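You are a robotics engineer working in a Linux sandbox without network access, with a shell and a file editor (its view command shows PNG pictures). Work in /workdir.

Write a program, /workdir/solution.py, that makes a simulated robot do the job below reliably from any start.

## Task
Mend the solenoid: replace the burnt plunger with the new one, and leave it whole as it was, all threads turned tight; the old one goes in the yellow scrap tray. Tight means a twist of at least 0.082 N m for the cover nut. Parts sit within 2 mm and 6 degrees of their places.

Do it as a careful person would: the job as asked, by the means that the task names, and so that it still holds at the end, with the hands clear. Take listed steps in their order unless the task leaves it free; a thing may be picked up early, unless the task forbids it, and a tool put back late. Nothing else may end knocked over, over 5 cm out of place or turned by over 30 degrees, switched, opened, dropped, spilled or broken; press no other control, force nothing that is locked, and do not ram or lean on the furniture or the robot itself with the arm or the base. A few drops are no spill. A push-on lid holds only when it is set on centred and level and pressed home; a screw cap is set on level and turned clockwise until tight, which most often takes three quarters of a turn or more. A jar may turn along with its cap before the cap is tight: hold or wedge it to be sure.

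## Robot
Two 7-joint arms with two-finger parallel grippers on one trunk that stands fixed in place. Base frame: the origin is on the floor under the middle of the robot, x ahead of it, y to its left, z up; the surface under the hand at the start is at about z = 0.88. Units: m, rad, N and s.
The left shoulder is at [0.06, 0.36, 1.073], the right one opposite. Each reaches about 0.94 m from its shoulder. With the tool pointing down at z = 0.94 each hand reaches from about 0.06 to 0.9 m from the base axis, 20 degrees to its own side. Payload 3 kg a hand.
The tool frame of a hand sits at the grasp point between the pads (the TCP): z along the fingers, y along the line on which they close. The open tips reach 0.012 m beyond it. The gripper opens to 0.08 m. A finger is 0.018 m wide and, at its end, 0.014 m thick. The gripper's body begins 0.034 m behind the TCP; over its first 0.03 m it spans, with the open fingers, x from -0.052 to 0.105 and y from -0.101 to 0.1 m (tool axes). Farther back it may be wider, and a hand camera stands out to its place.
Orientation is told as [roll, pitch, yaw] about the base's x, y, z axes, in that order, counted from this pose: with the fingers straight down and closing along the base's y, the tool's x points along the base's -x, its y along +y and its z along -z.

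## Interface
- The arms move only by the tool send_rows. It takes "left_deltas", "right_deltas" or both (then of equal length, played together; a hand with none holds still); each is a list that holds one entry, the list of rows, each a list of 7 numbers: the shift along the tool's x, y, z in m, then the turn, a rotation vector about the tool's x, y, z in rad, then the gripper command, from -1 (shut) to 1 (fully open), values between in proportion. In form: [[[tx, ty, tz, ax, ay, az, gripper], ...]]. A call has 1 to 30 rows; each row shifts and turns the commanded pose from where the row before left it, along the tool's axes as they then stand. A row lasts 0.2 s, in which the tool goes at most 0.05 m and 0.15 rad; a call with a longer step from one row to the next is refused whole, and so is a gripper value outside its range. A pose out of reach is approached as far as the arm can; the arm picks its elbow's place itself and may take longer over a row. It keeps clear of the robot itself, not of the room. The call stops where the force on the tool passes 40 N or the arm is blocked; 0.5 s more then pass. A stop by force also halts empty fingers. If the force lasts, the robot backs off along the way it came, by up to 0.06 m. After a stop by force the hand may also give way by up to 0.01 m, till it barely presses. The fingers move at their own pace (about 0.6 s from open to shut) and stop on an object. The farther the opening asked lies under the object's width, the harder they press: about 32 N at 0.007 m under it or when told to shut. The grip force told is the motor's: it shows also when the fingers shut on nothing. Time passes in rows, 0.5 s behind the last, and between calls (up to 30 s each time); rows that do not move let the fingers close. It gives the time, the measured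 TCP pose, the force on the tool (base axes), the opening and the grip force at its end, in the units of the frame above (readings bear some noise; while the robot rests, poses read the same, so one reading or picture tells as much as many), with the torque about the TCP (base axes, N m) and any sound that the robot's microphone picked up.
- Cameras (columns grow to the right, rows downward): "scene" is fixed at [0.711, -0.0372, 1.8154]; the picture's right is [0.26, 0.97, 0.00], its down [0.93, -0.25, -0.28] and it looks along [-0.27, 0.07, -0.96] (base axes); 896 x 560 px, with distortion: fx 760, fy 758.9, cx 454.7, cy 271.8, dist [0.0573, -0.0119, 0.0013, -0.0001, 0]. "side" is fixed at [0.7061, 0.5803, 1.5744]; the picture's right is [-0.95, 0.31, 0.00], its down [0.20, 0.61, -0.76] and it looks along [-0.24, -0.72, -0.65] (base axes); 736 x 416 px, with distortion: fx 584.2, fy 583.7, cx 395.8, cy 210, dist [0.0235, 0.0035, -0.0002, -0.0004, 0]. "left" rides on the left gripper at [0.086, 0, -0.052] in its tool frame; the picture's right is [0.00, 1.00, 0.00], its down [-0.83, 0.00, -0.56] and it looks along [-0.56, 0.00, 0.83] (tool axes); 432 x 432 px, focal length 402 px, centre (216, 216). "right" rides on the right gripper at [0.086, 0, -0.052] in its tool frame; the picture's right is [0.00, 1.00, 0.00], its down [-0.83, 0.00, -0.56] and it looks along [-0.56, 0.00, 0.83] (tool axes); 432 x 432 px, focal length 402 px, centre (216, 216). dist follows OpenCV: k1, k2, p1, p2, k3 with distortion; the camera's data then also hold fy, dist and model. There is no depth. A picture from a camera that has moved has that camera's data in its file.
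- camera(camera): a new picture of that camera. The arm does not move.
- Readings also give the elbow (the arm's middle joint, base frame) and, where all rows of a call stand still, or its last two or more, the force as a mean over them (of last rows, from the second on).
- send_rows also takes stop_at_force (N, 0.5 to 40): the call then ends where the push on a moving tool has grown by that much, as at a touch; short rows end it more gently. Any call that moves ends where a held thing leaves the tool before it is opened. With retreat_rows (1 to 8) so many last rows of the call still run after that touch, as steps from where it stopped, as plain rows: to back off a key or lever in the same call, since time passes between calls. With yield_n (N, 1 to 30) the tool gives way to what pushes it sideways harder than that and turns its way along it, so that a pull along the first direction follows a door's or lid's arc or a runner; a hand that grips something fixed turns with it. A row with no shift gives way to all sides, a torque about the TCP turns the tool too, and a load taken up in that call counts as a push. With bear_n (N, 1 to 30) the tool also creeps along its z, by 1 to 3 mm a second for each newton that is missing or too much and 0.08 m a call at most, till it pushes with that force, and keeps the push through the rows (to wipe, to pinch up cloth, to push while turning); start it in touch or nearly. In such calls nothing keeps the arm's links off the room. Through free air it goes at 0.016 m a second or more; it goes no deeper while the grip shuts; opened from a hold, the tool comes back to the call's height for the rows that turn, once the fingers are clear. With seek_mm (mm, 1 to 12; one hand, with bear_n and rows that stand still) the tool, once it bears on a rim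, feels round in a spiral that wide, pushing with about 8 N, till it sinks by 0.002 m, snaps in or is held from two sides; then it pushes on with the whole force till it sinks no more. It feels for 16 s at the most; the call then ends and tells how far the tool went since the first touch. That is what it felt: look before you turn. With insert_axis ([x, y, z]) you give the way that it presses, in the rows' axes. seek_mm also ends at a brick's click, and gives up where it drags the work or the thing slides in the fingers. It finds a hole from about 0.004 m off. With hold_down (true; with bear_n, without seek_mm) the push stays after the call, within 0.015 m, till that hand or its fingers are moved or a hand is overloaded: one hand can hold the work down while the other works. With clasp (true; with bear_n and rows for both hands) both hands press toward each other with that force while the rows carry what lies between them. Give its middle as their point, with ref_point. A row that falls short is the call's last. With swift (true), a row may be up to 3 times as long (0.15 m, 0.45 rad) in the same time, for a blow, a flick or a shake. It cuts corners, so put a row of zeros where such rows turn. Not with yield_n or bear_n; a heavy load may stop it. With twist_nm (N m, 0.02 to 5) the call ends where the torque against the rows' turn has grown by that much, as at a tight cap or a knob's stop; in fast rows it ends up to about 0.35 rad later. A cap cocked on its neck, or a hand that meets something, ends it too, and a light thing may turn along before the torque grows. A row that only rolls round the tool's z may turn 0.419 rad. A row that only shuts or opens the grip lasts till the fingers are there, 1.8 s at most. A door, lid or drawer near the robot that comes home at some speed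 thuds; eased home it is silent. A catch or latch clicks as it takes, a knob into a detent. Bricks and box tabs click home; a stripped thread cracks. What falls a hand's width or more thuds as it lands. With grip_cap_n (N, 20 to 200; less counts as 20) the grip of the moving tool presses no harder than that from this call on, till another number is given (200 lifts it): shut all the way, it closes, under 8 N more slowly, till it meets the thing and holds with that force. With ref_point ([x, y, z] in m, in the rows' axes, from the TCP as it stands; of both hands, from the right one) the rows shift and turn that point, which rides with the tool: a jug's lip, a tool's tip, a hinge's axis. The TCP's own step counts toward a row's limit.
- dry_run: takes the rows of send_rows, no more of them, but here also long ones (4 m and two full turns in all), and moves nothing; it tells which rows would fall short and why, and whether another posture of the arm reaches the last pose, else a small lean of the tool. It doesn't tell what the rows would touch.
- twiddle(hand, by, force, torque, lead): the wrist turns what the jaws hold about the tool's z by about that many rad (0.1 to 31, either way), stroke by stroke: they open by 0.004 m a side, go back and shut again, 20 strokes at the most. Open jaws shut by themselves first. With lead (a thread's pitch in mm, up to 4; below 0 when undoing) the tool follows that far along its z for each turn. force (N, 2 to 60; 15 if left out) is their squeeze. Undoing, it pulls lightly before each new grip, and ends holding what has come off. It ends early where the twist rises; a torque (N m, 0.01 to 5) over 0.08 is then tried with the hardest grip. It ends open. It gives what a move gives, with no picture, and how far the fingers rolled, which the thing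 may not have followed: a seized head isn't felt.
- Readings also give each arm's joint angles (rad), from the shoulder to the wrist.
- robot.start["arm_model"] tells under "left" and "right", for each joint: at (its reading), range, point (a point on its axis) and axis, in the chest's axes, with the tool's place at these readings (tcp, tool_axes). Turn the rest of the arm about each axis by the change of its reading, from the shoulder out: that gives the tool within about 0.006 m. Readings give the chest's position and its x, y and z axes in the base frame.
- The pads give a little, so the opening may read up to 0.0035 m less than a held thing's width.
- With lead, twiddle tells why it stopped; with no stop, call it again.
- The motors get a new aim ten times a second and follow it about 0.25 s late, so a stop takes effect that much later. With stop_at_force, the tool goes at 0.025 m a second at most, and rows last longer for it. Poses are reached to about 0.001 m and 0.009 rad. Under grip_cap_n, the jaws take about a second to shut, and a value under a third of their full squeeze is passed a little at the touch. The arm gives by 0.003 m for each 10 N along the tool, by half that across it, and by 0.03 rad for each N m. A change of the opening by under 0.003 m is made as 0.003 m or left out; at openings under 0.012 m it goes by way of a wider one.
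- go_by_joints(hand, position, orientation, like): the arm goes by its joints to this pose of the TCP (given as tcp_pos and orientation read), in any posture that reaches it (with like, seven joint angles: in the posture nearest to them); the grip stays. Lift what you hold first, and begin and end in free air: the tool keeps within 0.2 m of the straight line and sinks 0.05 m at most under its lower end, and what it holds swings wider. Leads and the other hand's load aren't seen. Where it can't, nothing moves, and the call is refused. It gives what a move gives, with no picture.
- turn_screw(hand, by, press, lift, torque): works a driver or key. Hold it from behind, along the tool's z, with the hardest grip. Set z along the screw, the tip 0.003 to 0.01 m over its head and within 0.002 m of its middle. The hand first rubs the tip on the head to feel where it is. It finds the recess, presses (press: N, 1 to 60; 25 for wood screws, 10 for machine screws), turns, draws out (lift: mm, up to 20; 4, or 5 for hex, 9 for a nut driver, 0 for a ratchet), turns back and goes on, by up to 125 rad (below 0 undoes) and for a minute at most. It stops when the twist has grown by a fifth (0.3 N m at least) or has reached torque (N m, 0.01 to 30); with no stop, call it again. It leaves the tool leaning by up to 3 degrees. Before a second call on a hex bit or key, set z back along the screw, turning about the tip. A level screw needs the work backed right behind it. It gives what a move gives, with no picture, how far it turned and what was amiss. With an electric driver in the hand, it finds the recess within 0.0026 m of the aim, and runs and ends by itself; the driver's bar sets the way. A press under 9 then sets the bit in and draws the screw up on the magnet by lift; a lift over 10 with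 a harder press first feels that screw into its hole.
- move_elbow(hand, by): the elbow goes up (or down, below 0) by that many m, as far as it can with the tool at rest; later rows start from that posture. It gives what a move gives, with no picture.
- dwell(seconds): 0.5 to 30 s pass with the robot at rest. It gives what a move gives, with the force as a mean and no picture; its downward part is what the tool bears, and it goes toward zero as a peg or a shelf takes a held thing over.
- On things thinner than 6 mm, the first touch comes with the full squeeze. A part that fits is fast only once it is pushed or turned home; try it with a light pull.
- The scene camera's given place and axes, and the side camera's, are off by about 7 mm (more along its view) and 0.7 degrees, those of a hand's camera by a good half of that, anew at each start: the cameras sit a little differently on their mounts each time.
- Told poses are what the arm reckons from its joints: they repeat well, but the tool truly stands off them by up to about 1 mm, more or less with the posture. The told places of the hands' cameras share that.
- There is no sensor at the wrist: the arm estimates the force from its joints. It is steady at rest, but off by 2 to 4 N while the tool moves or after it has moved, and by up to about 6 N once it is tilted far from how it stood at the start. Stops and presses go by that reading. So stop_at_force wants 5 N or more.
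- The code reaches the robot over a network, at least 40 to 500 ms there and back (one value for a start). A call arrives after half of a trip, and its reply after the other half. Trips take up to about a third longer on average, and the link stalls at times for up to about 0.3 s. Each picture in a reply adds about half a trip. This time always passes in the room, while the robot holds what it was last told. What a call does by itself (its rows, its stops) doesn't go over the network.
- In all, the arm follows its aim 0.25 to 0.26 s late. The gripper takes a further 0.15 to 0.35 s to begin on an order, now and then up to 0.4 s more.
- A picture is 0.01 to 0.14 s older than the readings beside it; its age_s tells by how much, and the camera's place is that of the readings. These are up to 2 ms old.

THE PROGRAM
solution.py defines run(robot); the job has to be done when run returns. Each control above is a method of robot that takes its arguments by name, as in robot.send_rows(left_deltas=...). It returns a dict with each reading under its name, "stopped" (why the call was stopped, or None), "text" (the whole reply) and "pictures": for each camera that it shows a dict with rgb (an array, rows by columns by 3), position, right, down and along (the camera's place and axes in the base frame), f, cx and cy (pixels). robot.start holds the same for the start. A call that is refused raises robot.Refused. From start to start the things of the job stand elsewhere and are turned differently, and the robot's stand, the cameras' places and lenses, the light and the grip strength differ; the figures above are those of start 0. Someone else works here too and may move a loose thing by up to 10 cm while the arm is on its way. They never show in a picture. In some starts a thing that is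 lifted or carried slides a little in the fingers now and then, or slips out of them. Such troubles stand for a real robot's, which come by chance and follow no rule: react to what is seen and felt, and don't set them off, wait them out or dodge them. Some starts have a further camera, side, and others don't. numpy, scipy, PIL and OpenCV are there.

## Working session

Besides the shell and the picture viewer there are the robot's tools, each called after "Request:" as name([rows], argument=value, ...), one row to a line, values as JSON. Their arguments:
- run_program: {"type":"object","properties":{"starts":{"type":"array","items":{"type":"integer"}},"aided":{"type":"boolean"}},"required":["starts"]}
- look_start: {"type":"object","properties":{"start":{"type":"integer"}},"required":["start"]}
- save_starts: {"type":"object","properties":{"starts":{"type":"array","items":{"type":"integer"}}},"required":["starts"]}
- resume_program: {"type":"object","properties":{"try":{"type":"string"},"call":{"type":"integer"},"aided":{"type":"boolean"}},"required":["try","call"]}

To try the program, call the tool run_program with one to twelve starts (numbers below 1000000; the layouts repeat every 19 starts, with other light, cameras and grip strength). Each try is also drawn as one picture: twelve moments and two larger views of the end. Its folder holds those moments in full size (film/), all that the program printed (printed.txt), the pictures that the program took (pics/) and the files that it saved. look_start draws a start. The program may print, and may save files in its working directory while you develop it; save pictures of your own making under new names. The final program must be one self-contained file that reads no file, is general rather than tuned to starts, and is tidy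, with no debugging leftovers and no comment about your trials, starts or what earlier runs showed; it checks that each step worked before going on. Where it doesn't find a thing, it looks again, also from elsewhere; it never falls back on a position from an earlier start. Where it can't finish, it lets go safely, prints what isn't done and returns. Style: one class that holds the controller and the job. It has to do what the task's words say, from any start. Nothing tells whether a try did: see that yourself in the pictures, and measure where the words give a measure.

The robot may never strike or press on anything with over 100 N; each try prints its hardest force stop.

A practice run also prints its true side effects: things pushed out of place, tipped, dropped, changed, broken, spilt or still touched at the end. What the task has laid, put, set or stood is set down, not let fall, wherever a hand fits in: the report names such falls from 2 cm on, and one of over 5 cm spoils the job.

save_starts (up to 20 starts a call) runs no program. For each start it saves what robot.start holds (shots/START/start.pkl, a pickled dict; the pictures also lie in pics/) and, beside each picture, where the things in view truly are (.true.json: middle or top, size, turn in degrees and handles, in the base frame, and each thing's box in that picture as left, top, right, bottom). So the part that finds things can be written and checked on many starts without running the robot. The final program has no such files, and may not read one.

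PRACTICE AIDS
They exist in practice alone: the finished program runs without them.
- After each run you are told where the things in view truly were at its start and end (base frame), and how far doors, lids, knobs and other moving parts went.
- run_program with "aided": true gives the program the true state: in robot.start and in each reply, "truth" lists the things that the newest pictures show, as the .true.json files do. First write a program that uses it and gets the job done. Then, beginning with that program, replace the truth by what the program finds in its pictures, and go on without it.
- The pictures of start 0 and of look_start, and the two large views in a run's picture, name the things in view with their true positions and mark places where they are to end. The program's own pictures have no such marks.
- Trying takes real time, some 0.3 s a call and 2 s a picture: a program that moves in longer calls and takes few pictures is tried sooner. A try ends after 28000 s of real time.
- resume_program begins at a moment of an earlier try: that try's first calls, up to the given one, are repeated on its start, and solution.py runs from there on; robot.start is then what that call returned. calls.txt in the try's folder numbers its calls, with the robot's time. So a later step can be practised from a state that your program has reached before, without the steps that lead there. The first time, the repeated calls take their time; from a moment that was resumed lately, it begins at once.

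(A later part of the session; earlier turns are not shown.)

```bash
cd /workdir && sed -n 1340,1713p solution.py
```

```text
        def plan(pose):
            grasp = at_height(pose.t, self.table + kind.grip)
            liked = self.azimuth(grasp) if item.yaw is None else item.yaw
            return grasp, *self.choose_attitude(grasp, self.upright_yaws(item), liked, item=item)

        grasp, yaw, lean = self.approach(item, plan, kind.width + 0.012)
        self.descend_on(item, grasp + 0.045 * UP, yaw, lean)
        if not self.see(item, self.look()) or apart(item.pose.t, grasp) > 0.004:
            raise Setback(f'the {kind.name} is no longer under the hand')
        yaw += wrap(yaw_of(item.pose) + np.pi - yaw, kind.period) if kind.period else 0.0
        grasp = at_height(item.pose.t, grasp[2])
        self.descend_on(item, grasp + 0.022 * UP, yaw, lean)
        self.descend_on(item, grasp, yaw, lean)
        self.take_hold(item, item.pose)
        self.held.mark = self.held_part(self.look())
        if kind is not NUT and self.held.mark.quality > GOOD_FIT:
            self.held.pose = self.held.mark
        self.rise(0.025, 0.008)

    def pick_up_anyhow(self, item):
        """Takes a part that is toppled, tilted, hemmed in or far off, with the hand leaning as it must."""
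        def cost(option):
            yaw, lean = option
            outcome = grasp_outcome(kind, pose, yaw, lean)
            crowding = self.crowding(leaning_grasp(kind, pose, yaw, lean), yaw, lean, item)
            barred = sum(abs(wrap(yaw - old[0])) < 0.5 and abs(lean - old[1]) < 0.2 for old in item.barred)
            left_over = 2 * abs(outcome.slant - outcome.lean) if outcome.stands else 9
            from_below = abs(outcome.slant) > 1.65 and not kind.upturned
            skew = (4 if kind is NUT else 40) * outcome.skew ** 2 + outcome.skew
            ease = abs(lean) + abs(outcome.lean) + 0.2 * abs(yaw - self.azimuth(pose.t))
            return np.sqrt(crowding) + 12 * barred + left_over + 100 * from_below + skew + ease

        if item.kind.colour and self.is_standing(item):
            self.look_again(item, self.look_at(middle_of(item.kind, item.pose), 0.2))
        kind, pose = item.kind, item.pose
        yaws = bearing(pose.R[:, 2]) + np.arange(24) * TURN / 24
        if kind.upturned and kind.period:
            yaws = self.upright_yaws(item) + np.pi
        options = self.attitudes(outward(pose, kind.handle * UP), yaws, LEANS[:4] if kind.upturned else LEANS)
        if not options or min(map(cost, options)) > 100:
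            raise Failure(f'the {kind.name} lies where the hand cannot take it')
        yaw, lean = min(options, key=cost)
        grasp = leaning_grasp(kind, pose, yaw, lean)
        if not self.travel(grasp, yaw, lean, kind.width + 0.015):
            item.barred.append((yaw, lean))
            raise Setback(f'the arm does not get above the {kind.name}')
        item.pose, item.lost_at = None, middle_of(kind, pose)
        self.descend_on(item, grasp + 0.015 * UP, yaw, lean)
        self.descend_on(item, grasp, yaw, lean, 0.003)
        self.take_hold(item, pose)
        self.rise(0.025, 0.008)

    def held_part(self, view):
        """How the held part appears to sit in the fingers, if it stands as it did."""
        kind, pose = self.held.kind, self.carried()
        if kind is NUT:
            top, quality = nut_near(view, pose.t + NUT.centre * UP, 0.004)
            fit = frame(top - NUT.centre * UP, pose.R)
        else:
            fit = refine(view, kind.model, pose, standing_slack(kind, 0.001), (8, 4, 3, 2))
            quality = fit.quality
        seen = relative(view.tool, fit)
        seen.quality = quality
        return seen

    def check_hold(self, view):
        seen = self.held_part(view)
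        slide, turn = (seen.t - self.held.mark.t)[::2], yaw_of(relative(self.held.mark, seen))
        if np.linalg.norm(slide) > 1.6 * MM or abs(turn) > 0.03 or seen.quality < 0.5 * self.held.mark.quality:
            raise Setback(f'the {self.held.kind.name} slid in the fingers')

    def touch_down(self, place, yaw, lean):
        """Lowers the held part until it rests at this place; tells whether it got there."""
        position = self.resting_grasp(place, yaw, lean)
        return (self.lower(position + 0.016 * UP, yaw, lean) < 0.004
                and self.lower(position - 0.006 * UP, yaw, lean, 0.002) < 0.018)

    def let_go(self, play):
        width, self.held = self.held.kind.width, None
        self.grip(width + play)
        self.send(5 * [row(self.opening, (0, 0, -WITHDRAWAL / 5))])

    def lay_down(self):
        """Sets the held part down on its spot, standing if it can be, and makes sure where it is."""
        held, item = self.held, self.held.item
        self.choose_spot(item)
        place, yaw, lean = item.spot.t, item.spot.yaw, held.lean
        if not (self.travel(self.resting_grasp(place, yaw, lean), yaw, lean) and self.touch_down(place, yaw, lean)):
            self.blocked.append(item.spot)
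            raise Setback(f'something is in the way of the {item.kind.name}')
        if item.kind.upturned:
            # Drawn toward the hand with its edge pressed on the table, the part tips between the pads.
            self.move(self.tool().t + at_height(np.sign(lean) * DRAG * heading(yaw), -0.006), yaw, lean, 0.003)
        item.pose, item.yaw = upright(place, yaw_of(self.carried())), yaw
        self.let_go(0.012)
        if held.stands and not item.kind.upturned:
            self.look_again(item, self.look_at(place, 0.2) if lean else self.look())
        else:
            self.search(item)

    # ------------------------------------------------------------ at the solenoid

    def on_solenoid(self, height, stud=None):
        return outward(self.solenoid.pose, at_height(np.zeros(2) if stud is None else STUDS[stud] * MM, height))

    def work_yaw(self):
        return self.side + wrap(yaw_of(self.solenoid.pose) - self.side, STROKE)

    def approach_solenoid(self, stud=None, turn=0.0, opening=None):
        """Goes above a stud with the fingers beside the dome, or above the middle with them between the studs."""
        def plan(pose):
            place, yaw = self.on_solenoid(0.095, stud), yaw_of(pose) + np.pi
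            if stud is None:
                liked = self.azimuth(place) if self.solenoid.yaw is None else self.solenoid.yaw
                self.side = self.solenoid.yaw = self.choose_attitude(place, yaw + np.arange(3) * TURN / 3, liked)[0]
            else:
                yaw += stud * TURN / 3
                self.side = self.choose_attitude(place, [yaw, yaw + np.pi], yaw, swing=STROKE / 2)[0]
            return place, self.side + turn, 0.0

        self.move(at_height(self.approach(self.solenoid, plan, opening)[0], self.cruising_height()), self.side + turn)

    def watch_solenoid(self):
        """Follows the solenoid's small shifts from close by."""
        view, before = self.look(), self.solenoid.pose
        if not self.see(self.solenoid, view) or apart(self.solenoid.pose.t, before.t) > 0.006:
            raise Setback('the solenoid is not where it was')
        return view

    def reach_into(self, height, opening, stud=None, turn=0.0):
        """Brings the open fingers down round a part of the solenoid; gives how far above that height they stopped."""
        self.approach_solenoid(stud, turn, opening)
        self.lower(self.on_solenoid(0.125, stud), self.work_yaw() + turn)
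        self.watch_solenoid()
        self.move(self.on_solenoid(0.112, stud), self.work_yaw() + turn, step=0.01)
        return self.lower(self.on_solenoid(height, stud), self.work_yaw() + turn, step=0.003)

    def take_out(self, item):
        """Lifts a part off the solenoid."""
        kind = item.kind
        if kind is NUT:
            self.unscrew(item)
            pose = upright(self.on_solenoid(kind.home, item.stud), self.attitude()[0])
        else:
            short = self.reach_into(kind.take, kind.opening)
            pose = upright(self.on_solenoid(kind.home + max(short - 0.003, 0.0)), yaw_of(self.solenoid.pose))
        self.take_hold(item, pose)
        if not self.rise(kind.mouth - kind.home + 0.004, 0.004, stop_at_force=12):
            self.held, item.fitted = None, True
            raise Setback(f'the {kind.name} is caught')
        if item is self.cover:
            self.solenoid.kind = OPEN

    def seat(self, view, stud):
        """Where the held part has to go, by the studs: the seal and the cover have some play on them."""
        closed = self.solenoid.kind is CLOSED
        model = (unmeasured(SEAL_MODEL + (cover_model(77, False) if closed else []))
                 + stud_model(80 if closed else 77, [stud] if closed else range(3)))
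        slack = np.array([0.5 * MM, 0.5 * MM, 1e-5, 1e-5, 1e-5, 1e-5 if closed else 0.012])
        fit = refine(view, model, self.solenoid.pose, slack, (4, 3, 2), self.hidden())
        return upright(outward(fit, at_height(np.zeros(2) if stud is None else STUDS[stud] * MM, 0.0)), yaw_of(fit))

    def insert(self, turn=0.0):
        """Slips the held part into its place with light, straight tries round the spot where it ought to enter."""
        kind, stud = self.held.kind, self.held.item.stud
        self.approach_solenoid(stud, turn)
        yaw = self.work_yaw() + turn
        goal = max(kind.home - 0.003, ABOVE_SEAL - self.held.pose.t[2])
        for number, probe in enumerate(PROBES):
            if number % 4 == 0:
                self.move(self.hand_position(self.on_solenoid(0.108, stud), yaw, 0.0), yaw, step=0.015)
                view = self.watch_solenoid()
                self.check_hold(view)
                seat = self.seat(view, stud)
                if kind is COVER:
                    yaw = self.attitude()[0] + wrap(yaw_of(seat) - yaw_of(self.carried()), kind.period)
            aim = seat.t + upright(seat.t, yaw).R @ at_height(probe, 0.0) * (0.7 * MM if kind is NUT else 1.2 * MM)
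            for height in (0.007, 0.004, 0.002):
                self.lower(self.hand_position(aim + (kind.mouth + height) * UP, yaw, 0.0), yaw)
            self.lower(self.hand_position(aim + goal * UP, yaw, 0.0), yaw, step=0.0015)
            if self.carried().t[2] < seat.t[2] + max(goal, kind.home) + 0.003:
                return
            self.rise(0.004)
        raise Setback(f'the {kind.name} does not go in')

    def put_in(self, item):
        """Fits the new plunger, the shield or the cover."""
        self.fetch(item)
        self.insert()
        item.fitted = True
        self.let_go(0.007)
        self.solenoid.kind = CLOSED if item is self.cover else OPEN
        if not self.is_home(item):
            raise Setback(f'the {item.kind.name} does not sit in its place')

    def set_aside(self, item):
        """Sees to it that the item is off the solenoid, in a known place."""
        if item.fitted:
            self.take_out(item)
            self.lay_down()
        elif not item.pose:
            self.search(item)
        if item.pose.t[2] > self.table + 0.04:
            self.pick_up_anyhow(item)
            self.lay_down()

    def fetch(self, item):
        """Picks the item up with the hand upright; one that cannot be taken so is first set down anew."""
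        for _ in range(TRIES):
            self.set_aside(item)
            if item.kind is not BURNT and self.is_handy(item):
                return self.pick_up(item)
            self.pick_up_anyhow(item)
            if item.kind is BURNT and self.held.stands and not self.held.lean:
                return
            self.lay_down()
        raise Failure(f'the {item.kind.name} cannot be stood up within reach')

    def is_home(self, item):
        view = self.watch_solenoid()
        home = upright(self.on_solenoid(item.kind.home), yaw_of(self.solenoid.pose))
        around = [Record(**{**vars(solid), 'z': solid.z - item.kind.home}) for solid in unmeasured(OPEN.model)]
        fit = refine(view, item.kind.model + around, home, standing_slack(item.kind), (8, 4, 3, 2))
        return fit.quality > 0.3 and np.linalg.norm(fit.t - home.t) < 2.5 * MM

    # ------------------------------------------------------------ the nuts

    def grip_height(self, nut):
        return NUT.home + NUT.grip + (np.clip(nut.raised, 0, THREAD_STROKES) - THREAD_STROKES) * PITCH / 6

    def reach_round(self, nut, turn):
        if self.reach_into(self.grip_height(nut), NUT.opening, nut.stud, turn) > 0.003:
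            self.note_miss(nut)

    def centre_on(self, nut, way):
        self.move(self.on_solenoid(self.grip_height(nut), nut.stud), self.work_yaw() + way * STROKE / 2, step=0.01)

    def strokes(self, nut, count, way):
        """Turns the nut clockwise (way 1) or back (-1); the loose solenoid creeps, so the hand centres itself often."""
        roll = np.array([0, 0, way * STROKE / 3])
        stroke = [row(SHUT)] + 3 * [row(SHUT, turn=roll)] + [row(NUT.opening)] + 3 * [row(NUT.opening, turn=-roll)]
        for done in range(0, count, 7):
            self.centre_on(nut, way)
            nut.raised -= way * min(count - done, 7)
            self.send(min(count - done, 7) * stroke)
            self.watch_solenoid()

    def is_loose(self, nut, way):
        """Pulls lightly on the nut: the hand rises only if it comes along."""
        self.centre_on(nut, way)
        self.close_on(nut)
        before = self.tool().t[2]
        self.rise(2 * MM)
        self.send([row(SHUT)])
        loose = self.tool().t[2] - before > 0.6 * MM
        self.send([row(SHUT, (0, 0, 2 * MM)), row(NUT.opening)])
        return loose

    def unscrew(self, nut):
        self.reach_round(nut, -STROKE / 2 if nut.raised else 0.0)
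        if not nut.raised:
            nut.raised = 1
            self.send([row(SHUT)] + 3 * [row(SHUT, turn=(0, 0, -STROKE / 6))] + [row(NUT.opening)])
        self.strokes(nut, THREAD_STROKES + 2 - nut.raised, -1)
        for _ in range(TRIES):
            if self.is_loose(nut, -1):
                return
            self.strokes(nut, 3, -1)
        raise Setback('the nut does not come off')

    def start_nut(self, nut):
        """Sets the nut on its stud and turns it until the thread holds it."""
        self.fetch(nut)
        self.insert(STROKE / 2)
        self.held, self.opening, nut.fitted, nut.raised = None, NUT.opening, True, THREAD_STROKES - 1
        self.send([row(SHUT, (0, 0, 0.5 * MM))] + 8 * [row(SHUT, turn=(0, 0, STROKE / 8))] + [row(NUT.opening)])
        self.strokes(nut, 7, 1)
        if self.is_loose(nut, 1):
            nut.raised = THREAD_STROKES + 2
            raise Setback('the nut has not taken the thread')

    def twist(self, angle, torque):
        """Turns the nut on by up to this angle; tells whether the torque was reached."""
        self.grip(SHUT)
        self.readings = self.robot.twiddle(hand='left', by=angle, force=30, torque=torque, lead=PITCH / MM)
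        self.opening = NUT.opening
        return 'rose to the torque' in self.readings['text']

    def is_tight(self):
        """Gives a snug nut its last twists. A weak grip rides up on its corners before that torque is reached."""
        if self.twist(0.3, TIGHT):
            self.twist(0.1, TIGHT + 0.02)
            return True
        self.grip(SHUT)
        gap = self.readings['left_finger_gap']
        self.grip(NUT.opening)
        return gap > NUT.width + 0.45 * MM

    def screw_on(self, nut):
        if nut.fitted and nut.raised < THREAD_STROKES:
            self.reach_round(nut, STROKE / 2)
        else:
            self.start_nut(nut)
        self.strokes(nut, nut.raised - 2, 1)
        for _ in range(TRIES):
            self.centre_on(nut, 1)
            if self.twist(STROKE, SNUG) and self.is_tight():
                self.rise(0.03, 0.01)
                return
            nut.raised -= 1
            self.watch_solenoid()
        raise Setback('the nut does not draw tight')

    # ------------------------------------------------------------ the job

    def is_over_tray(self, view):
        """Whether the tray's yellow shows on both sides of the held part's foot and before it."""
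        around = 0.018 * heading(self.attitude()[0] + np.pi + np.linspace(-1.4, 1.4, 15))
        pixels = project(view, self.carried().t + at_height(around, 0.0))
        return sample(colour_maps(view, 'yellow')[0], pixels[None]).mean() > 0.7

    def scrap_plunger(self):
        def plan(pose):
            liked = self.azimuth(pose.t)
            place = pose.t + at_height(-0.015 * heading(liked), STEP_UP)
            yaws, leans = liked + 0.3 * np.arange(-3, 4), -0.1 * np.arange(7)
            return place, *self.choose_attitude(place + BURNT.grip * UP, yaws, liked, leans)

        (self.take_out if self.burnt.fitted else self.fetch)(self.burnt)
        for _ in range(TRIES):
            place, yaw, lean = self.approach(self.tray, plan)
            self.travel(self.resting_grasp(place, yaw, lean), yaw, lean)
            if self.touch_down(place, yaw, lean) and self.is_over_tray(self.look()):
                break
        else:
            raise Setback('the plunger does not get down into the tray')
        self.burnt.pose = self.carried()
        self.let_go(0.012)

    def steps(self):
        return ([('find the parts', self.prepare)]
                + [(f'take off cover nut {nut.stud + 1}', self.set_aside, nut) for nut in self.nuts]
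                + [(f'take off the {item.kind.name}', self.set_aside, item) for item in (self.cover, self.shield)]
                + [('put the burnt plunger in the scrap tray', self.scrap_plunger)]
                + [(f'fit the {item.kind.name}', self.put_in, item) for item in (self.new, self.shield, self.cover)]
                + [(f'screw on cover nut {nut.stud + 1}', self.screw_on, nut) for nut in self.nuts])

    def mend(self):
        steps = self.steps()
        try:
            while steps:
                self.attempt(*steps[0][1:])
                steps.pop(0)
            print('The solenoid is mended.')
        except (Failure, self.robot.Refused) as reason:
            print(f'Giving up: {reason}. Not done: ' + '; '.join(step[0] for step in steps) + '.')
        try:
            self.attempt(self.leave)
        except (Failure, self.robot.Refused) as reason:
            print(f'The hand stays where it is: {reason}.')

    def leave(self):
        """Ends with the hand empty and clear. A part for which no spot is found is set down on what is beneath it."""
        try:
            self.attempt(self.draw_clear)
        except Failure:
            if self.held:
                self.lower(at_height(self.tool().t, self.table + 0.01), *self.attitude())
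                self.let_go(0.012)
        self.park()


def run(robot):
    SolenoidRepair(robot).mend()
```

```bash
cd /workdir && cp -r src src_033 && grep -n "truth\|open(\|trace\|pickle" solution.py
```

```text
(no output)
```

Request:
run_program(starts=[200,201,202,203,204,205,206,207,208,209,210,211])

```text
start 200: the program ran to its end; ended at 1473 s after 565 calls; force stops 0; side effects: none; picture: runs/033_start200/film.png
truly, at the start (base frame, m): solenoid body middle [0.725, 0.15, 0.927], turned -121.0 degrees; new plunger middle [0.598, 0.119, 0.911], turned 129.0 degrees; cover seal middle [0.726, 0.15, 0.954], turned -121.0 degrees; solenoid cover middle [0.727, 0.149, 0.966], turned -121.0 degrees; cover nut middle [0.753, 0.133, 0.965], turned -121.0 degrees; cover nut middle [0.721, 0.192, 0.965], turned -121.0 degrees; cover nut middle [0.687, 0.134, 0.965], turned -121.0 degrees; yellow scrap tray top [0.699, -0.152, 0.884], turned -102.0 degrees; wooden plunger block middle [0.61, 0.015, 0.891], turned -77.0 degrees; yellow scrap tray middle [0.699, -0.152, 0.894], turned -102.0 degrees; ribbed pulley middle [0.915, 0.33, 1.017], turned -70.0 degrees
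truly, at the end (base frame, m): solenoid body middle [0.73, 0.15, 0.927], turned -127.0 degrees; new plunger middle [0.726, 0.154, 0.931], turned 106.0 degrees; cover seal middle [0.731, 0.149, 0.954], turned -127.0 degrees; solenoid cover middle [0.732, 0.149, 0.966], turned -127.0 degrees; cover nut middle [0.756, 0.131, 0.965], turned -1.0 degrees; cover nut middle [0.73, 0.192, 0.965], turned -1.0 degrees; cover nut middle [0.69, 0.138, 0.965], turned 60.0 degrees; burnt plunger middle [0.694, -0.119, 0.901], turned -132.0 degrees; yellow scrap tray top [0.697, -0.151, 0.884], turned -102.0 degrees
truly, parts that move: upper right drawer slides from 0 (shut) to 320 (open) mm: 0 at the start, 0 to 0 on the way, 0 at the end; upper middle drawer slides from 0 (shut) to 320 (open) mm: 0 at the start, 0 to 0 on the way, 0 at the end; lower right drawer slides from 0 (shut) to 320 (open) mm: 0 at the start, 0 to 0 on the way, 0 at the end; vice jaw slides from 0 (shut) to 90 (open) mm: 30 at the start, 30 to 30 on the way, 30 at the end; vice handle turns from 0 (shut) to 6480 (open) degrees: 2160 at the start, 2160 to 2160 on the way, 2160 at the end
Trying again: the cover nut slipped out of the fingers.
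Trying again: the hand met something on its way to the cover nut.
The solenoid is mended.

start 201: the program ran to its end; ended at 1265 s after 503 calls; force stops 0; side effects: none; picture: runs/033_start201/film.png
truly, at the start (base frame, m): solenoid body middle [0.501, 0.118, 0.927], turned -115.0 degrees; new plunger middle [0.622, 0.08, 0.911], turned -175.0 degrees; cover seal middle [0.502, 0.118, 0.954], turned -115.0 degrees; solenoid cover middle [0.503, 0.117, 0.966], turned -115.0 degrees; cover nut middle [0.531, 0.104, 0.965], turned -115.0 degrees; cover nut middle [0.493, 0.159, 0.965], turned -115.0 degrees; cover nut middle [0.465, 0.099, 0.965], turned -115.0 degrees; yellow scrap tray top [0.548, -0.202, 0.884], turned -80.0 degrees; yellow scrap tray middle [0.548, -0.202, 0.894], turned -80.0 degrees; wooden plunger block middle [0.511, -0.005, 0.891], turned -86.0 degrees; rusty rotor middle [0.763, 0.02, 0.929], turned -90.0 degrees; vice jaw middle [0.81, -0.278, 0.958], slid to 0.03 (shut 0.0, open 0.09); fitted regulator middle [0.741, 0.5, 1.022], turned -90.0 degrees; regulator screw middle [0.751, 0.476, 1.009], turned -90.0 degrees; shaft nut middle [0.765, 0.28, 1.026], turned -70.0 degrees; ribbed pulley middle [0.765, 0.28, 1.017], turned -70.0 degrees
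truly, at the end (base frame, m): solenoid body middle [0.498, 0.117, 0.927], turned -119.0 degrees; new plunger middle [0.493, 0.12, 0.931], turned 80.0 degrees; cover seal middle [0.498, 0.117, 0.954], turned -119.0 degrees; solenoid cover middle [0.5, 0.116, 0.966], turned -119.0 degrees; cover nut middle [0.527, 0.101, 0.965], turned 4.0 degrees; cover nut middle [0.492, 0.158, 0.965], turned 10.0 degrees; cover nut middle [0.46, 0.1, 0.965], turned -173.0 degrees; burnt plunger middle [0.54, -0.191, 0.915], turned -44.0 degrees; yellow scrap tray top [0.548, -0.202, 0.884], turned -80.0 degrees
truly, parts that move: vice jaw slides from 0 (shut) to 90 (open) mm: 30 at the start, 30 to 30 on the way, 30 at the end; upper right drawer slides from 0 (shut) to 320 (open) mm: 0 at the start, 0 to 0 on the way, 0 at the end; upper middle drawer slides from 0 (shut) to 320 (open) mm: 0 at the start, 0 to 0 on the way, 0 at the end; vice handle turns from 0 (shut) to 6480 (open) degrees: 2160 at the start, 2160 to 2160 on the way, 2160 at the end
The solenoid is mended.

start 202: the program ran to its end; ended at 1430 s after 530 calls; force stops 0; side effects: none; picture: runs/033_start202/film.png
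truly, at the start (base frame, m): solenoid body middle [0.601, 0.273, 0.927], turned -73.0 degrees; new plunger middle [0.557, 0.166, 0.911], turned 163.0 degrees; cover seal middle [0.602, 0.273, 0.954], turned -73.0 degrees; solenoid cover middle [0.603, 0.274, 0.966], turned -73.0 degrees; cover nut middle [0.633, 0.282, 0.965], turned -73.0 degrees; cover nut middle [0.568, 0.298, 0.965], turned -73.0 degrees; cover nut middle [0.587, 0.234, 0.965], turned -73.0 degrees; yellow scrap tray top [0.592, -0.069, 0.884], turned -103.0 degrees; yellow scrap tray middle [0.592, -0.069, 0.894], turned -103.0 degrees; wooden plunger block middle [0.638, 0.135, 0.891], turned -55.0 degrees
truly, at the end (base frame, m): solenoid body middle [0.597, 0.27, 0.927], turned -79.0 degrees; new plunger middle [0.592, 0.269, 0.931], turned 114.0 degrees; cover seal middle [0.598, 0.271, 0.954], turned -79.0 degrees; solenoid cover middle [0.599, 0.271, 0.966], turned -79.0 degrees; cover nut middle [0.63, 0.277, 0.965], turned 45.0 degrees; cover nut middle [0.567, 0.299, 0.965], turned 48.0 degrees; cover nut middle [0.579, 0.233, 0.965], turned 44.0 degrees; burnt plunger middle [0.583, -0.066, 0.915], turned -103.0 degrees; yellow scrap tray top [0.592, -0.069, 0.884], turned -103.0 degrees
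truly, parts that move: upper right drawer slides from 0 (shut) to 320 (open) mm: 0 at the start, 0 to 0 on the way, 0 at the end; lower right drawer slides from 0 (shut) to 320 (open) mm: 0 at the start, 0 to 0 on the way, 0 at the end; upper middle drawer slides from 0 (shut) to 320 (open) mm: 0 at the start, 0 to 0 on the way, 0 at the end; lower middle drawer slides from 0 (shut) to 320 (open) mm: 0 at the start, 0 to 0 on the way, 0 at the end; vice jaw slides from 0 (shut) to 90 (open) mm: 30 at the start, 30 to 30 on the way, 30 at the end; vice handle turns from 0 (shut) to 6480 (open) degrees: 2160 at the start, 2160 to 2160 on the way, 2160 at the end
The solenoid is mended.

start 203: the program ran to its end; ended at 990 s after 449 calls; force stops 0; side effects: none; picture: runs/033_start203/film.png
truly, at the start (base frame, m): solenoid body middle [0.68, 0.14, 0.927], turned -81.0 degrees; new plunger middle [0.765, -0.106, 0.911], turned -162.0 degrees; cover seal middle [0.682, 0.141, 0.954], turned -81.0 degrees; solenoid cover middle [0.683, 0.141, 0.966], turned -81.0 degrees; cover nut middle [0.713, 0.146, 0.965], turned -81.0 degrees; cover nut middle [0.651, 0.169, 0.965], turned -81.0 degrees; cover nut middle [0.662, 0.103, 0.965], turned -81.0 degrees; yellow scrap tray top [0.643, -0.204, 0.884], turned -76.0 degrees; wooden plunger block middle [0.574, -0.065, 0.891], turned -59.0 degrees; yellow scrap tray middle [0.643, -0.204, 0.894], turned -76.0 degrees; shaft nut middle [0.865, 0.28, 1.026], turned -70.0 degrees
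truly, at the end (base frame, m): solenoid body middle [0.681, 0.14, 0.927], turned -77.0 degrees; new plunger middle [0.676, 0.139, 0.931], turned -1.0 degrees; arc shield middle [0.719, 0.285, 0.89], turned 34.0 degrees; cover seal middle [0.682, 0.141, 0.954], turned -77.0 degrees; solenoid cover middle [0.619, 0.264, 0.889], turned -68.0 degrees; cover nut middle [0.564, 0.188, 0.885], turned 12.0 degrees; cover nut middle [0.671, 0.333, 0.885], turned 87.0 degrees; cover nut middle [0.563, 0.093, 0.885], turned 179.0 degrees; burnt plunger middle [0.637, -0.198, 0.915], turned -74.0 degrees; yellow scrap tray top [0.643, -0.204, 0.884], turned -76.0 degrees
truly, parts that move: upper right drawer slides from 0 (shut) to 320 (open) mm: 0 at the start, 0 to 0 on the way, 0 at the end; upper middle drawer slides from 0 (shut) to 320 (open) mm: 0 at the start, 0 to 0 on the way, 0 at the end; lower right drawer slides from 0 (shut) to 320 (open) mm: 0 at the start, 0 to 0 on the way, 0 at the end; vice jaw slides from 0 (shut) to 90 (open) mm: 30 at the start, 30 to 30 on the way, 30 at the end; vice handle turns from 0 (shut) to 6480 (open) degrees: 2160 at the start, 2160 to 2160 on the way, 2160 at the end
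Trying again: the arc shield slipped out of the fingers.
Giving up: the arc shield cannot be stood up within reach. Not done: fit the arc shield; fit the cover; screw on cover nut 1; screw on cover nut 2; screw on cover nut 3.

start 204: the program ran to its end; ended at 1666 s after 757 calls; force stops 0; side effects: none; picture: runs/033_start204/film.png
truly, at the start (base frame, m): solenoid body middle [0.563, 0.284, 0.927], turned -79.0 degrees; new plunger middle [0.619, 0.17, 0.911], turned -152.0 degrees; cover seal middle [0.564, 0.284, 0.954], turned -79.0 degrees; solenoid cover middle [0.565, 0.285, 0.966], turned -79.0 degrees; cover nut middle [0.595, 0.29, 0.965], turned -79.0 degrees; cover nut middle [0.532, 0.312, 0.965], turned -79.0 degrees; cover nut middle [0.545, 0.246, 0.965], turned -79.0 degrees; yellow scrap tray top [0.595, -0.108, 0.884], turned -111.0 degrees; yellow scrap tray middle [0.595, -0.108, 0.894], turned -111.0 degrees; wooden plunger block middle [0.632, 0.082, 0.891], turned -125.0 degrees; rusty rotor middle [0.813, 0.12, 0.929], turned -90.0 degrees
truly, at the end (base frame, m): solenoid body middle [0.563, 0.284, 0.927], turned -76.0 degrees; new plunger middle [0.619, 0.17, 0.911], turned -152.0 degrees; arc shield middle [0.648, 0.379, 0.89], turned -37.0 degrees; cover seal middle [0.564, 0.284, 0.954], turned -76.0 degrees; solenoid cover middle [0.589, 0.438, 0.889], turned 2.0 degrees; cover nut middle [0.529, 0.49, 0.885], turned -134.0 degrees; cover nut middle [0.66, 0.478, 0.885], turned 101.0 degrees; cover nut middle [0.588, 0.514, 0.885], turned 167.0 degrees; burnt plunger middle [0.47, 0.322, 0.911], turned -128.0 degrees; yellow scrap tray top [0.595, -0.109, 0.884], turned -111.0 degrees
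truly, parts that move: upper right drawer slides from 0 (shut) to 320 (open) mm: 0 at the start, 0 to 0 on the way, 0 at the end; upper middle drawer slides from 0 (shut) to 320 (open) mm: 0 at the start, 0 to 0 on the way, 0 at the end; lower right drawer slides from 0 (shut) to 320 (open) mm: 0 at the start, 0 to 0 on the way, 0 at the end; vice jaw slides from 0 (shut) to 90 (open) mm: 30 at the start, 30 to 30 on the way, 30 at the end; vice handle turns from 0 (shut) to 6480 (open) degrees: 2160 at the start, 2160 to 2160 on the way, 2160 at the end
Trying again: the arc shield slipped out of the fingers.
Trying again: the plunger does not get down into the tray.
Trying again: the burnt plunger slipped out of the fingers.
Giving up: the burnt plunger cannot be stood up within reach. Not done: put the burnt plunger in the scrap tray; fit the new plunger; fit the arc shield; fit the cover; screw on cover nut 1; screw on cover nut 2; screw on cover nut 3.

start 205: the program ran to its end; ended at 1577 s after 551 calls; force stops 0; side effects: none; picture: runs/033_start205/film.png
truly, at the start (base frame, m): solenoid body middle [0.546, 0.014, 0.927], turned -85.0 degrees; new plunger middle [0.554, 0.144, 0.911], turned 51.0 degrees; cover seal middle [0.547, 0.014, 0.954], turned -85.0 degrees; solenoid cover middle [0.548, 0.015, 0.966], turned -85.0 degrees; cover nut middle [0.579, 0.017, 0.965], turned -85.0 degrees; cover nut middle [0.518, 0.045, 0.965], turned -85.0 degrees; cover nut middle [0.524, -0.021, 0.965], turned -85.0 degrees; yellow scrap tray top [0.544, -0.21, 0.884], turned -93.0 degrees; shaft nut middle [0.815, 0.23, 1.026], turned -70.0 degrees; ribbed pulley middle [0.815, 0.23, 1.017], turned -70.0 degrees; pulley-up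 alternator middle [0.815, 0.23, 0.956], turned -70.0 degrees; bright rotor middle [0.813, 0.09, 0.929], turned -90.0 degrees; yellow scrap tray middle [0.544, -0.21, 0.894], turned -93.0 degrees; clean alternator middle [0.82, 0.45, 0.956], turned -90.0 degrees; rusty rotor middle [0.813, -0.03, 0.929], turned -90.0 degrees; wooden plunger block middle [0.539, -0.1, 0.891], turned -83.0 degrees
truly, at the end (base frame, m): solenoid body middle [0.544, 0.021, 0.927], turned -91.0 degrees; new plunger middle [0.539, 0.021, 0.931], turned 69.0 degrees; cover seal middle [0.546, 0.022, 0.954], turned -92.0 degrees; solenoid cover middle [0.535, 0.028, 0.966], turned 29.0 degrees; cover nut middle [0.577, 0.02, 0.965], turned 34.0 degrees; cover nut middle [0.52, 0.055, 0.965], turned 36.0 degrees; cover nut middle [0.519, -0.012, 0.965], turned 33.0 degrees; burnt plunger middle [0.533, -0.198, 0.915], turned -131.0 degrees; yellow scrap tray top [0.544, -0.21, 0.884], turned -93.0 degrees
truly, parts that move: upper right drawer slides from 0 (shut) to 320 (open) mm: 0 at the start, 0 to 0 on the way, 0 at the end; upper middle drawer slides from 0 (shut) to 320 (open) mm: 0 at the start, 0 to 0 on the way, 0 at the end; lower middle drawer slides from 0 (shut) to 320 (open) mm: 0 at the start, 0 to 0 on the way, 0 at the end; vice jaw slides from 0 (shut) to 90 (open) mm: 30 at the start, 30 to 30 on the way, 30 at the end; vice handle turns from 0 (shut) to 6480 (open) degrees: 2160 at the start, 2160 to 2160 on the way, 2160 at the end; lower right drawer slides from 0 (shut) to 320 (open) mm: 0 at the start, 0 to 0 on the way, 0 at the end
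Trying again: the arc shield slid in the fingers.
Trying again: the cover slipped out of the fingers.
The solenoid is mended.

start 206: the program ran to its end; ended at 1370 s after 528 calls; force stops 0; side effects: none; picture: runs/033_start206/film.png
truly, at the start (base frame, m): solenoid body middle [0.658, 0.147, 0.927], turned -165.0 degrees; new plunger middle [0.538, -0.064, 0.911], turned -114.0 degrees; cover seal middle [0.658, 0.146, 0.954], turned -165.0 degrees; solenoid cover middle [0.658, 0.145, 0.966], turned -165.0 degrees; cover nut middle [0.666, 0.115, 0.965], turned -165.0 degrees; cover nut middle [0.683, 0.179, 0.965], turned -165.0 degrees; cover nut middle [0.619, 0.162, 0.965], turned -165.0 degrees; yellow scrap tray top [0.379, -0.189, 0.884], turned -152.0 degrees; rusty rotor middle [0.695, -0.172, 0.929], turned -135.0 degrees; bright rotor middle [0.78, -0.087, 0.929], turned -135.0 degrees; shaft nut middle [0.88, 0.011, 1.026], turned -115.0 degrees; ribbed pulley middle [0.88, 0.011, 1.017], turned -115.0 degrees; pulley-up alternator middle [0.88, 0.011, 0.956], turned -115.0 degrees; wooden plunger block middle [0.472, 0.012, 0.891], turned -123.0 degrees; vice jaw middle [0.518, -0.416, 0.958], slid to 0.03 (shut 0.0, open 0.09); yellow scrap tray middle [0.379, -0.189, 0.894], turned -152.0 degrees
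truly, at the end (base frame, m): solenoid body middle [0.66, 0.142, 0.927], turned -170.0 degrees; new plunger middle [0.659, 0.147, 0.931], turned -134.0 degrees; cover seal middle [0.661, 0.14, 0.954], turned -170.0 degrees; solenoid cover middle [0.661, 0.139, 0.966], turned -170.0 degrees; cover nut middle [0.666, 0.109, 0.965], turned -44.0 degrees; cover nut middle [0.689, 0.172, 0.965], turned -42.0 degrees; cover nut middle [0.623, 0.16, 0.965], turned -46.0 degrees; burnt plunger middle [0.37, -0.177, 0.915], turned 99.0 degrees; yellow scrap tray top [0.379, -0.189, 0.884], turned -152.0 degrees; vice jaw middle [0.518, -0.416, 0.958], slid to 0.03 (shut 0.0, open 0.09)
truly, parts that move: vice jaw slides from 0 (shut) to 90 (open) mm: 30 at the start, 30 to 30 on the way, 30 at the end; upper right drawer slides from 0 (shut) to 320 (open) mm: 0 at the start, 0 to 0 on the way, 0 at the end; vice handle turns from 0 (shut) to 6480 (open) degrees: 2160 at the start, 2160 to 2160 on the way, 2160 at the end; upper middle drawer slides from 0 (shut) to 320 (open) mm: 0 at the start, 0 to 0 on the way, 0 at the end; lower right drawer slides from 0 (shut) to 320 (open) mm: 0 at the start, 0 to 0 on the way, 0 at the end
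Trying again: the cover nut slipped out of the fingers.
The solenoid is mended.

start 207: the program ran to its end; ended at 1291 s after 507 calls; force stops 0; side effects: none; picture: runs/033_start207/film.png
truly, at the start (base frame, m): solenoid body middle [0.624, 0.004, 0.927], turned -132.0 degrees; new plunger middle [0.627, 0.161, 0.911], turned 119.0 degrees; cover seal middle [0.625, 0.003, 0.954], turned -132.0 degrees; solenoid cover middle [0.625, 0.003, 0.966], turned -132.0 degrees; cover nut middle [0.648, -0.018, 0.965], turned -132.0 degrees; cover nut middle [0.628, 0.045, 0.965], turned -132.0 degrees; cover nut middle [0.583, -0.004, 0.965], turned -132.0 degrees; yellow scrap tray top [0.408, -0.054, 0.884], turned -148.0 degrees; vice jaw middle [0.588, -0.345, 0.958], slid to 0.03 (shut 0.0, open 0.09); vice handle middle [0.527, -0.407, 0.942], turned to 2160.0 degrees (shut 0.0, open 6480.0); rusty rotor middle [0.766, -0.101, 0.929], turned -135.0 degrees; yellow scrap tray middle [0.408, -0.054, 0.894], turned -148.0 degrees; bright rotor middle [0.851, -0.016, 0.929], turned -135.0 degrees; wooden plunger block middle [0.481, 0.05, 0.891], turned -152.0 degrees; shaft nut middle [0.951, 0.081, 1.026], turned -115.0 degrees; ribbed pulley middle [0.951, 0.081, 1.017], turned -115.0 degrees
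truly, at the end (base frame, m): solenoid body middle [0.617, 0.0, 0.927], turned -146.0 degrees; new plunger middle [0.614, 0.005, 0.931], turned 167.0 degrees; cover seal middle [0.618, -0.001, 0.954], turned -147.0 degrees; solenoid cover middle [0.619, -0.002, 0.966], turned -147.0 degrees; cover nut middle [0.636, -0.027, 0.965], turned -22.0 degrees; cover nut middle [0.631, 0.039, 0.965], turned -18.0 degrees; cover nut middle [0.576, 0.002, 0.965], turned -21.0 degrees; burnt plunger middle [0.398, -0.042, 0.915], turned 127.0 degrees; yellow scrap tray top [0.408, -0.054, 0.884], turned -148.0 degrees
truly, parts that move: vice jaw slides from 0 (shut) to 90 (open) mm: 30 at the start, 30 to 30 on the way, 30 at the end; vice handle turns from 0 (shut) to 6480 (open) degrees: 2160 at the start, 2160 to 2160 on the way, 2160 at the end; upper right drawer slides from 0 (shut) to 320 (open) mm: 0 at the start, 0 to 0 on the way, 0 at the end; lower right drawer slides from 0 (shut) to 320 (open) mm: 0 at the start, 0 to 0 on the way, 0 at the end
The solenoid is mended.

start 208: the program ran to its end; ended at 1263 s after 495 calls; force stops 0; side effects: none; picture: runs/033_start208/film.png
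truly, at the start (base frame, m): solenoid body middle [0.73, 0.254, 0.927], turned -100.0 degrees; new plunger middle [0.627, 0.253, 0.911], turned -144.0 degrees; cover seal middle [0.731, 0.254, 0.954], turned -100.0 degrees; solenoid cover middle [0.732, 0.254, 0.966], turned -100.0 degrees; cover nut middle [0.762, 0.249, 0.965], turned -100.0 degrees; cover nut middle [0.711, 0.292, 0.965], turned -100.0 degrees; cover nut middle [0.7, 0.226, 0.965], turned -100.0 degrees; yellow scrap tray top [0.767, -0.001, 0.884], turned -92.0 degrees; wooden plunger block middle [0.627, 0.097, 0.891], turned -116.0 degrees; yellow scrap tray middle [0.767, -0.001, 0.894], turned -92.0 degrees
truly, at the end (base frame, m): solenoid body middle [0.735, 0.256, 0.927], turned -105.0 degrees; new plunger middle [0.73, 0.258, 0.931], turned -98.0 degrees; cover seal middle [0.737, 0.256, 0.954], turned -105.0 degrees; solenoid cover middle [0.738, 0.256, 0.966], turned -105.0 degrees; cover nut middle [0.767, 0.248, 0.965], turned 19.0 degrees; cover nut middle [0.72, 0.295, 0.965], turned 3.0 degrees; cover nut middle [0.703, 0.231, 0.965], turned 22.0 degrees; burnt plunger middle [0.755, 0.004, 0.915], turned 171.0 degrees; yellow scrap tray top [0.767, -0.001, 0.884], turned -92.0 degrees
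truly, parts that move: upper right drawer slides from 0 (shut) to 320 (open) mm: 0 at the start, 0 to 0 on the way, 0 at the end; vice jaw slides from 0 (shut) to 90 (open) mm: 30 at the start, 30 to 30 on the way, 30 at the end; upper middle drawer slides from 0 (shut) to 320 (open) mm: 0 at the start, 0 to 0 on the way, 0 at the end; lower right drawer slides from 0 (shut) to 320 (open) mm: 0 at the start, 0 to 0 on the way, 0 at the end; vice handle turns from 0 (shut) to 6480 (open) degrees: 2160 at the start, 2160 to 2160 on the way, 2160 at the end
The solenoid is mended.

start 209: the program ran to its end; ended at 1428 s after 499 calls; force stops 0; side effects: none; picture: runs/033_start209/film.png
truly, at the start (base frame, m): solenoid body middle [0.683, 0.088, 0.927], turned -123.0 degrees; new plunger middle [0.587, 0.0, 0.911], turned 172.0 degrees; cover seal middle [0.684, 0.087, 0.954], turned -123.0 degrees; solenoid cover middle [0.685, 0.086, 0.966], turned -123.0 degrees; cover nut middle [0.711, 0.07, 0.965], turned -123.0 degrees; cover nut middle [0.68, 0.129, 0.965], turned -123.0 degrees; cover nut middle [0.644, 0.073, 0.965], turned -123.0 degrees; yellow scrap tray top [0.529, -0.106, 0.884], turned -147.0 degrees; wooden plunger block middle [0.542, 0.071, 0.891], turned -137.0 degrees; yellow scrap tray middle [0.529, -0.106, 0.894], turned -147.0 degrees; vice jaw middle [0.588, -0.345, 0.958], slid to 0.03 (shut 0.0, open 0.09); vice handle middle [0.527, -0.407, 0.942], turned to 2160.0 degrees (shut 0.0, open 6480.0); rusty rotor middle [0.766, -0.101, 0.929], turned -135.0 degrees; upper right drawer middle [0.632, 0.079, 0.736], slid to 0.0 (shut 0.0, open 0.32)
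truly, at the end (base frame, m): solenoid body middle [0.691, 0.085, 0.927], turned -129.0 degrees; new plunger middle [0.687, 0.088, 0.931], turned -78.0 degrees; cover seal middle [0.693, 0.084, 0.954], turned -129.0 degrees; solenoid cover middle [0.694, 0.083, 0.966], turned -129.0 degrees; cover nut middle [0.717, 0.064, 0.965], turned -5.0 degrees; cover nut middle [0.693, 0.126, 0.965], turned -1.0 degrees; cover nut middle [0.651, 0.074, 0.965], turned -3.0 degrees; burnt plunger middle [0.519, -0.095, 0.915], turned 149.0 degrees; yellow scrap tray top [0.529, -0.106, 0.884], turned -147.0 degrees
truly, parts that move: vice jaw slides from 0 (shut) to 90 (open) mm: 30 at the start, 30 to 30 on the way, 30 at the end; vice handle turns from 0 (shut) to 6480 (open) degrees: 2160 at the start, 2160 to 2160 on the way, 2160 at the end; upper right drawer slides from 0 (shut) to 320 (open) mm: 0 at the start, 0 to 0 on the way, 0 at the end; lower right drawer slides from 0 (shut) to 320 (open) mm: 0 at the start, 0 to 0 on the way, 0 at the end; upper middle drawer slides from 0 (shut) to 320 (open) mm: 0 at the start, 0 to 0 on the way, 0 at the end; lower middle drawer slides from 0 (shut) to 320 (open) mm: 0 at the start, 0 to 0 on the way, 0 at the end
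The solenoid is mended.

start 210: the program ran to its end; ended at 1983 s after 891 calls; force stops 0; side effects: none; picture: runs/033_start210/film.png
truly, at the start (base frame, m): solenoid body middle [0.585, 0.065, 0.927], turned -116.0 degrees; new plunger middle [0.696, 0.054, 0.911], turned 170.0 degrees; cover seal middle [0.586, 0.064, 0.954], turned -116.0 degrees; solenoid cover middle [0.587, 0.064, 0.966], turned -116.0 degrees; cover nut middle [0.615, 0.05, 0.965], turned -116.0 degrees; cover nut middle [0.577, 0.105, 0.965], turned -116.0 degrees; cover nut middle [0.548, 0.045, 0.965], turned -116.0 degrees; yellow scrap tray top [0.655, -0.192, 0.884], turned -117.0 degrees; ribbed pulley middle [0.865, 0.28, 1.017], turned -70.0 degrees; yellow scrap tray middle [0.655, -0.192, 0.894], turned -117.0 degrees; pulley-up alternator middle [0.865, 0.28, 0.956], turned -70.0 degrees; wooden plunger block middle [0.637, -0.059, 0.891], turned -107.0 degrees; bright rotor middle [0.863, 0.14, 0.929], turned -90.0 degrees; clean alternator middle [0.87, 0.5, 0.956], turned -90.0 degrees
truly, at the end (base frame, m): solenoid body middle [0.59, 0.066, 0.927], turned -122.0 degrees; new plunger middle [0.586, 0.068, 0.931], turned -119.0 degrees; cover seal middle [0.592, 0.065, 0.954], turned -122.0 degrees; solenoid cover middle [0.593, 0.065, 0.966], turned -122.0 degrees; cover nut middle [0.619, 0.048, 0.965], turned 2.0 degrees; cover nut middle [0.587, 0.107, 0.965], turned 7.0 degrees; cover nut middle [0.552, 0.05, 0.965], turned 3.0 degrees; burnt plunger middle [0.662, -0.161, 0.901], turned -107.0 degrees; yellow scrap tray top [0.655, -0.192, 0.884], turned -117.0 degrees
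truly, parts that move: upper right drawer slides from 0 (shut) to 320 (open) mm: 0 at the start, 0 to 0 on the way, 0 at the end; upper middle drawer slides from 0 (shut) to 320 (open) mm: 0 at the start, 0 to 0 on the way, 0 at the end; lower right drawer slides from 0 (shut) to 320 (open) mm: 0 at the start, 0 to 0 on the way, 0 at the end; vice jaw slides from 0 (shut) to 90 (open) mm: 30 at the start, 30 to 30 on the way, 30 at the end; lower middle drawer slides from 0 (shut) to 320 (open) mm: 0 at the start, 0 to 0 on the way, 0 at the end; vice handle turns from 0 (shut) to 6480 (open) degrees: 2160 at the start, 2160 to 2160 on the way, 2160 at the end
Trying again: the plunger does not get down into the tray.
Trying again: the plunger does not get down into the tray.
Trying again: the plunger does not get down into the tray.
Trying again: the plunger does not get down into the tray.
Trying again: the cover slipped out of the fingers.
The solenoid is mended.

start 211: the program ran to its end; ended at 1371 s after 509 calls; force stops 0; side effects: none; picture: runs/033_start211/film.png
truly, at the start (base frame, m): solenoid body middle [0.625, 0.125, 0.927], turned -123.0 degrees; new plunger middle [0.619, -0.03, 0.911], turned 176.0 degrees; cover seal middle [0.626, 0.124, 0.954], turned -123.0 degrees; solenoid cover middle [0.627, 0.124, 0.966], turned -123.0 degrees; cover nut middle [0.653, 0.107, 0.965], turned -123.0 degrees; cover nut middle [0.623, 0.166, 0.965], turned -123.0 degrees; cover nut middle [0.587, 0.11, 0.965], turned -123.0 degrees; yellow scrap tray top [0.552, -0.156, 0.884], turned -80.0 degrees; shaft nut middle [0.815, 0.33, 1.026], turned -70.0 degrees; ribbed pulley middle [0.815, 0.33, 1.017], turned -70.0 degrees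; fitted regulator middle [0.791, 0.55, 1.022], turned -90.0 degrees; pulley-up alternator middle [0.815, 0.33, 0.956], turned -70.0 degrees; wooden plunger block middle [0.513, 0.003, 0.891], turned -104.0 degrees; yellow scrap tray middle [0.552, -0.156, 0.894], turned -80.0 degrees; clean alternator middle [0.82, 0.55, 0.956], turned -90.0 degrees; bright rotor middle [0.813, 0.19, 0.929], turned -90.0 degrees
truly, at the end (base frame, m): solenoid body middle [0.625, 0.122, 0.927], turned -135.0 degrees; new plunger middle [0.621, 0.126, 0.931], turned -113.0 degrees; cover seal middle [0.627, 0.121, 0.954], turned -135.0 degrees; solenoid cover middle [0.627, 0.121, 0.966], turned -135.0 degrees; cover nut middle [0.649, 0.099, 0.965], turned -11.0 degrees; cover nut middle [0.632, 0.163, 0.965], turned -8.0 degrees; cover nut middle [0.585, 0.116, 0.965], turned -9.0 degrees; burnt plunger middle [0.541, -0.144, 0.915], turned -178.0 degrees; yellow scrap tray top [0.552, -0.156, 0.884], turned -80.0 degrees
truly, parts that move: vice jaw slides from 0 (shut) to 90 (open) mm: 30 at the start, 30 to 30 on the way, 30 at the end; upper right drawer slides from 0 (shut) to 320 (open) mm: 0 at the start, 0 to 0 on the way, 0 at the end; vice handle turns from 0 (shut) to 6480 (open) degrees: 2160 at the start, 2160 to 2160 on the way, 2160 at the end; lower right drawer slides from 0 (shut) to 320 (open) mm: 0 at the start, 0 to 0 on the way, 0 at the end
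The solenoid is mended.
```

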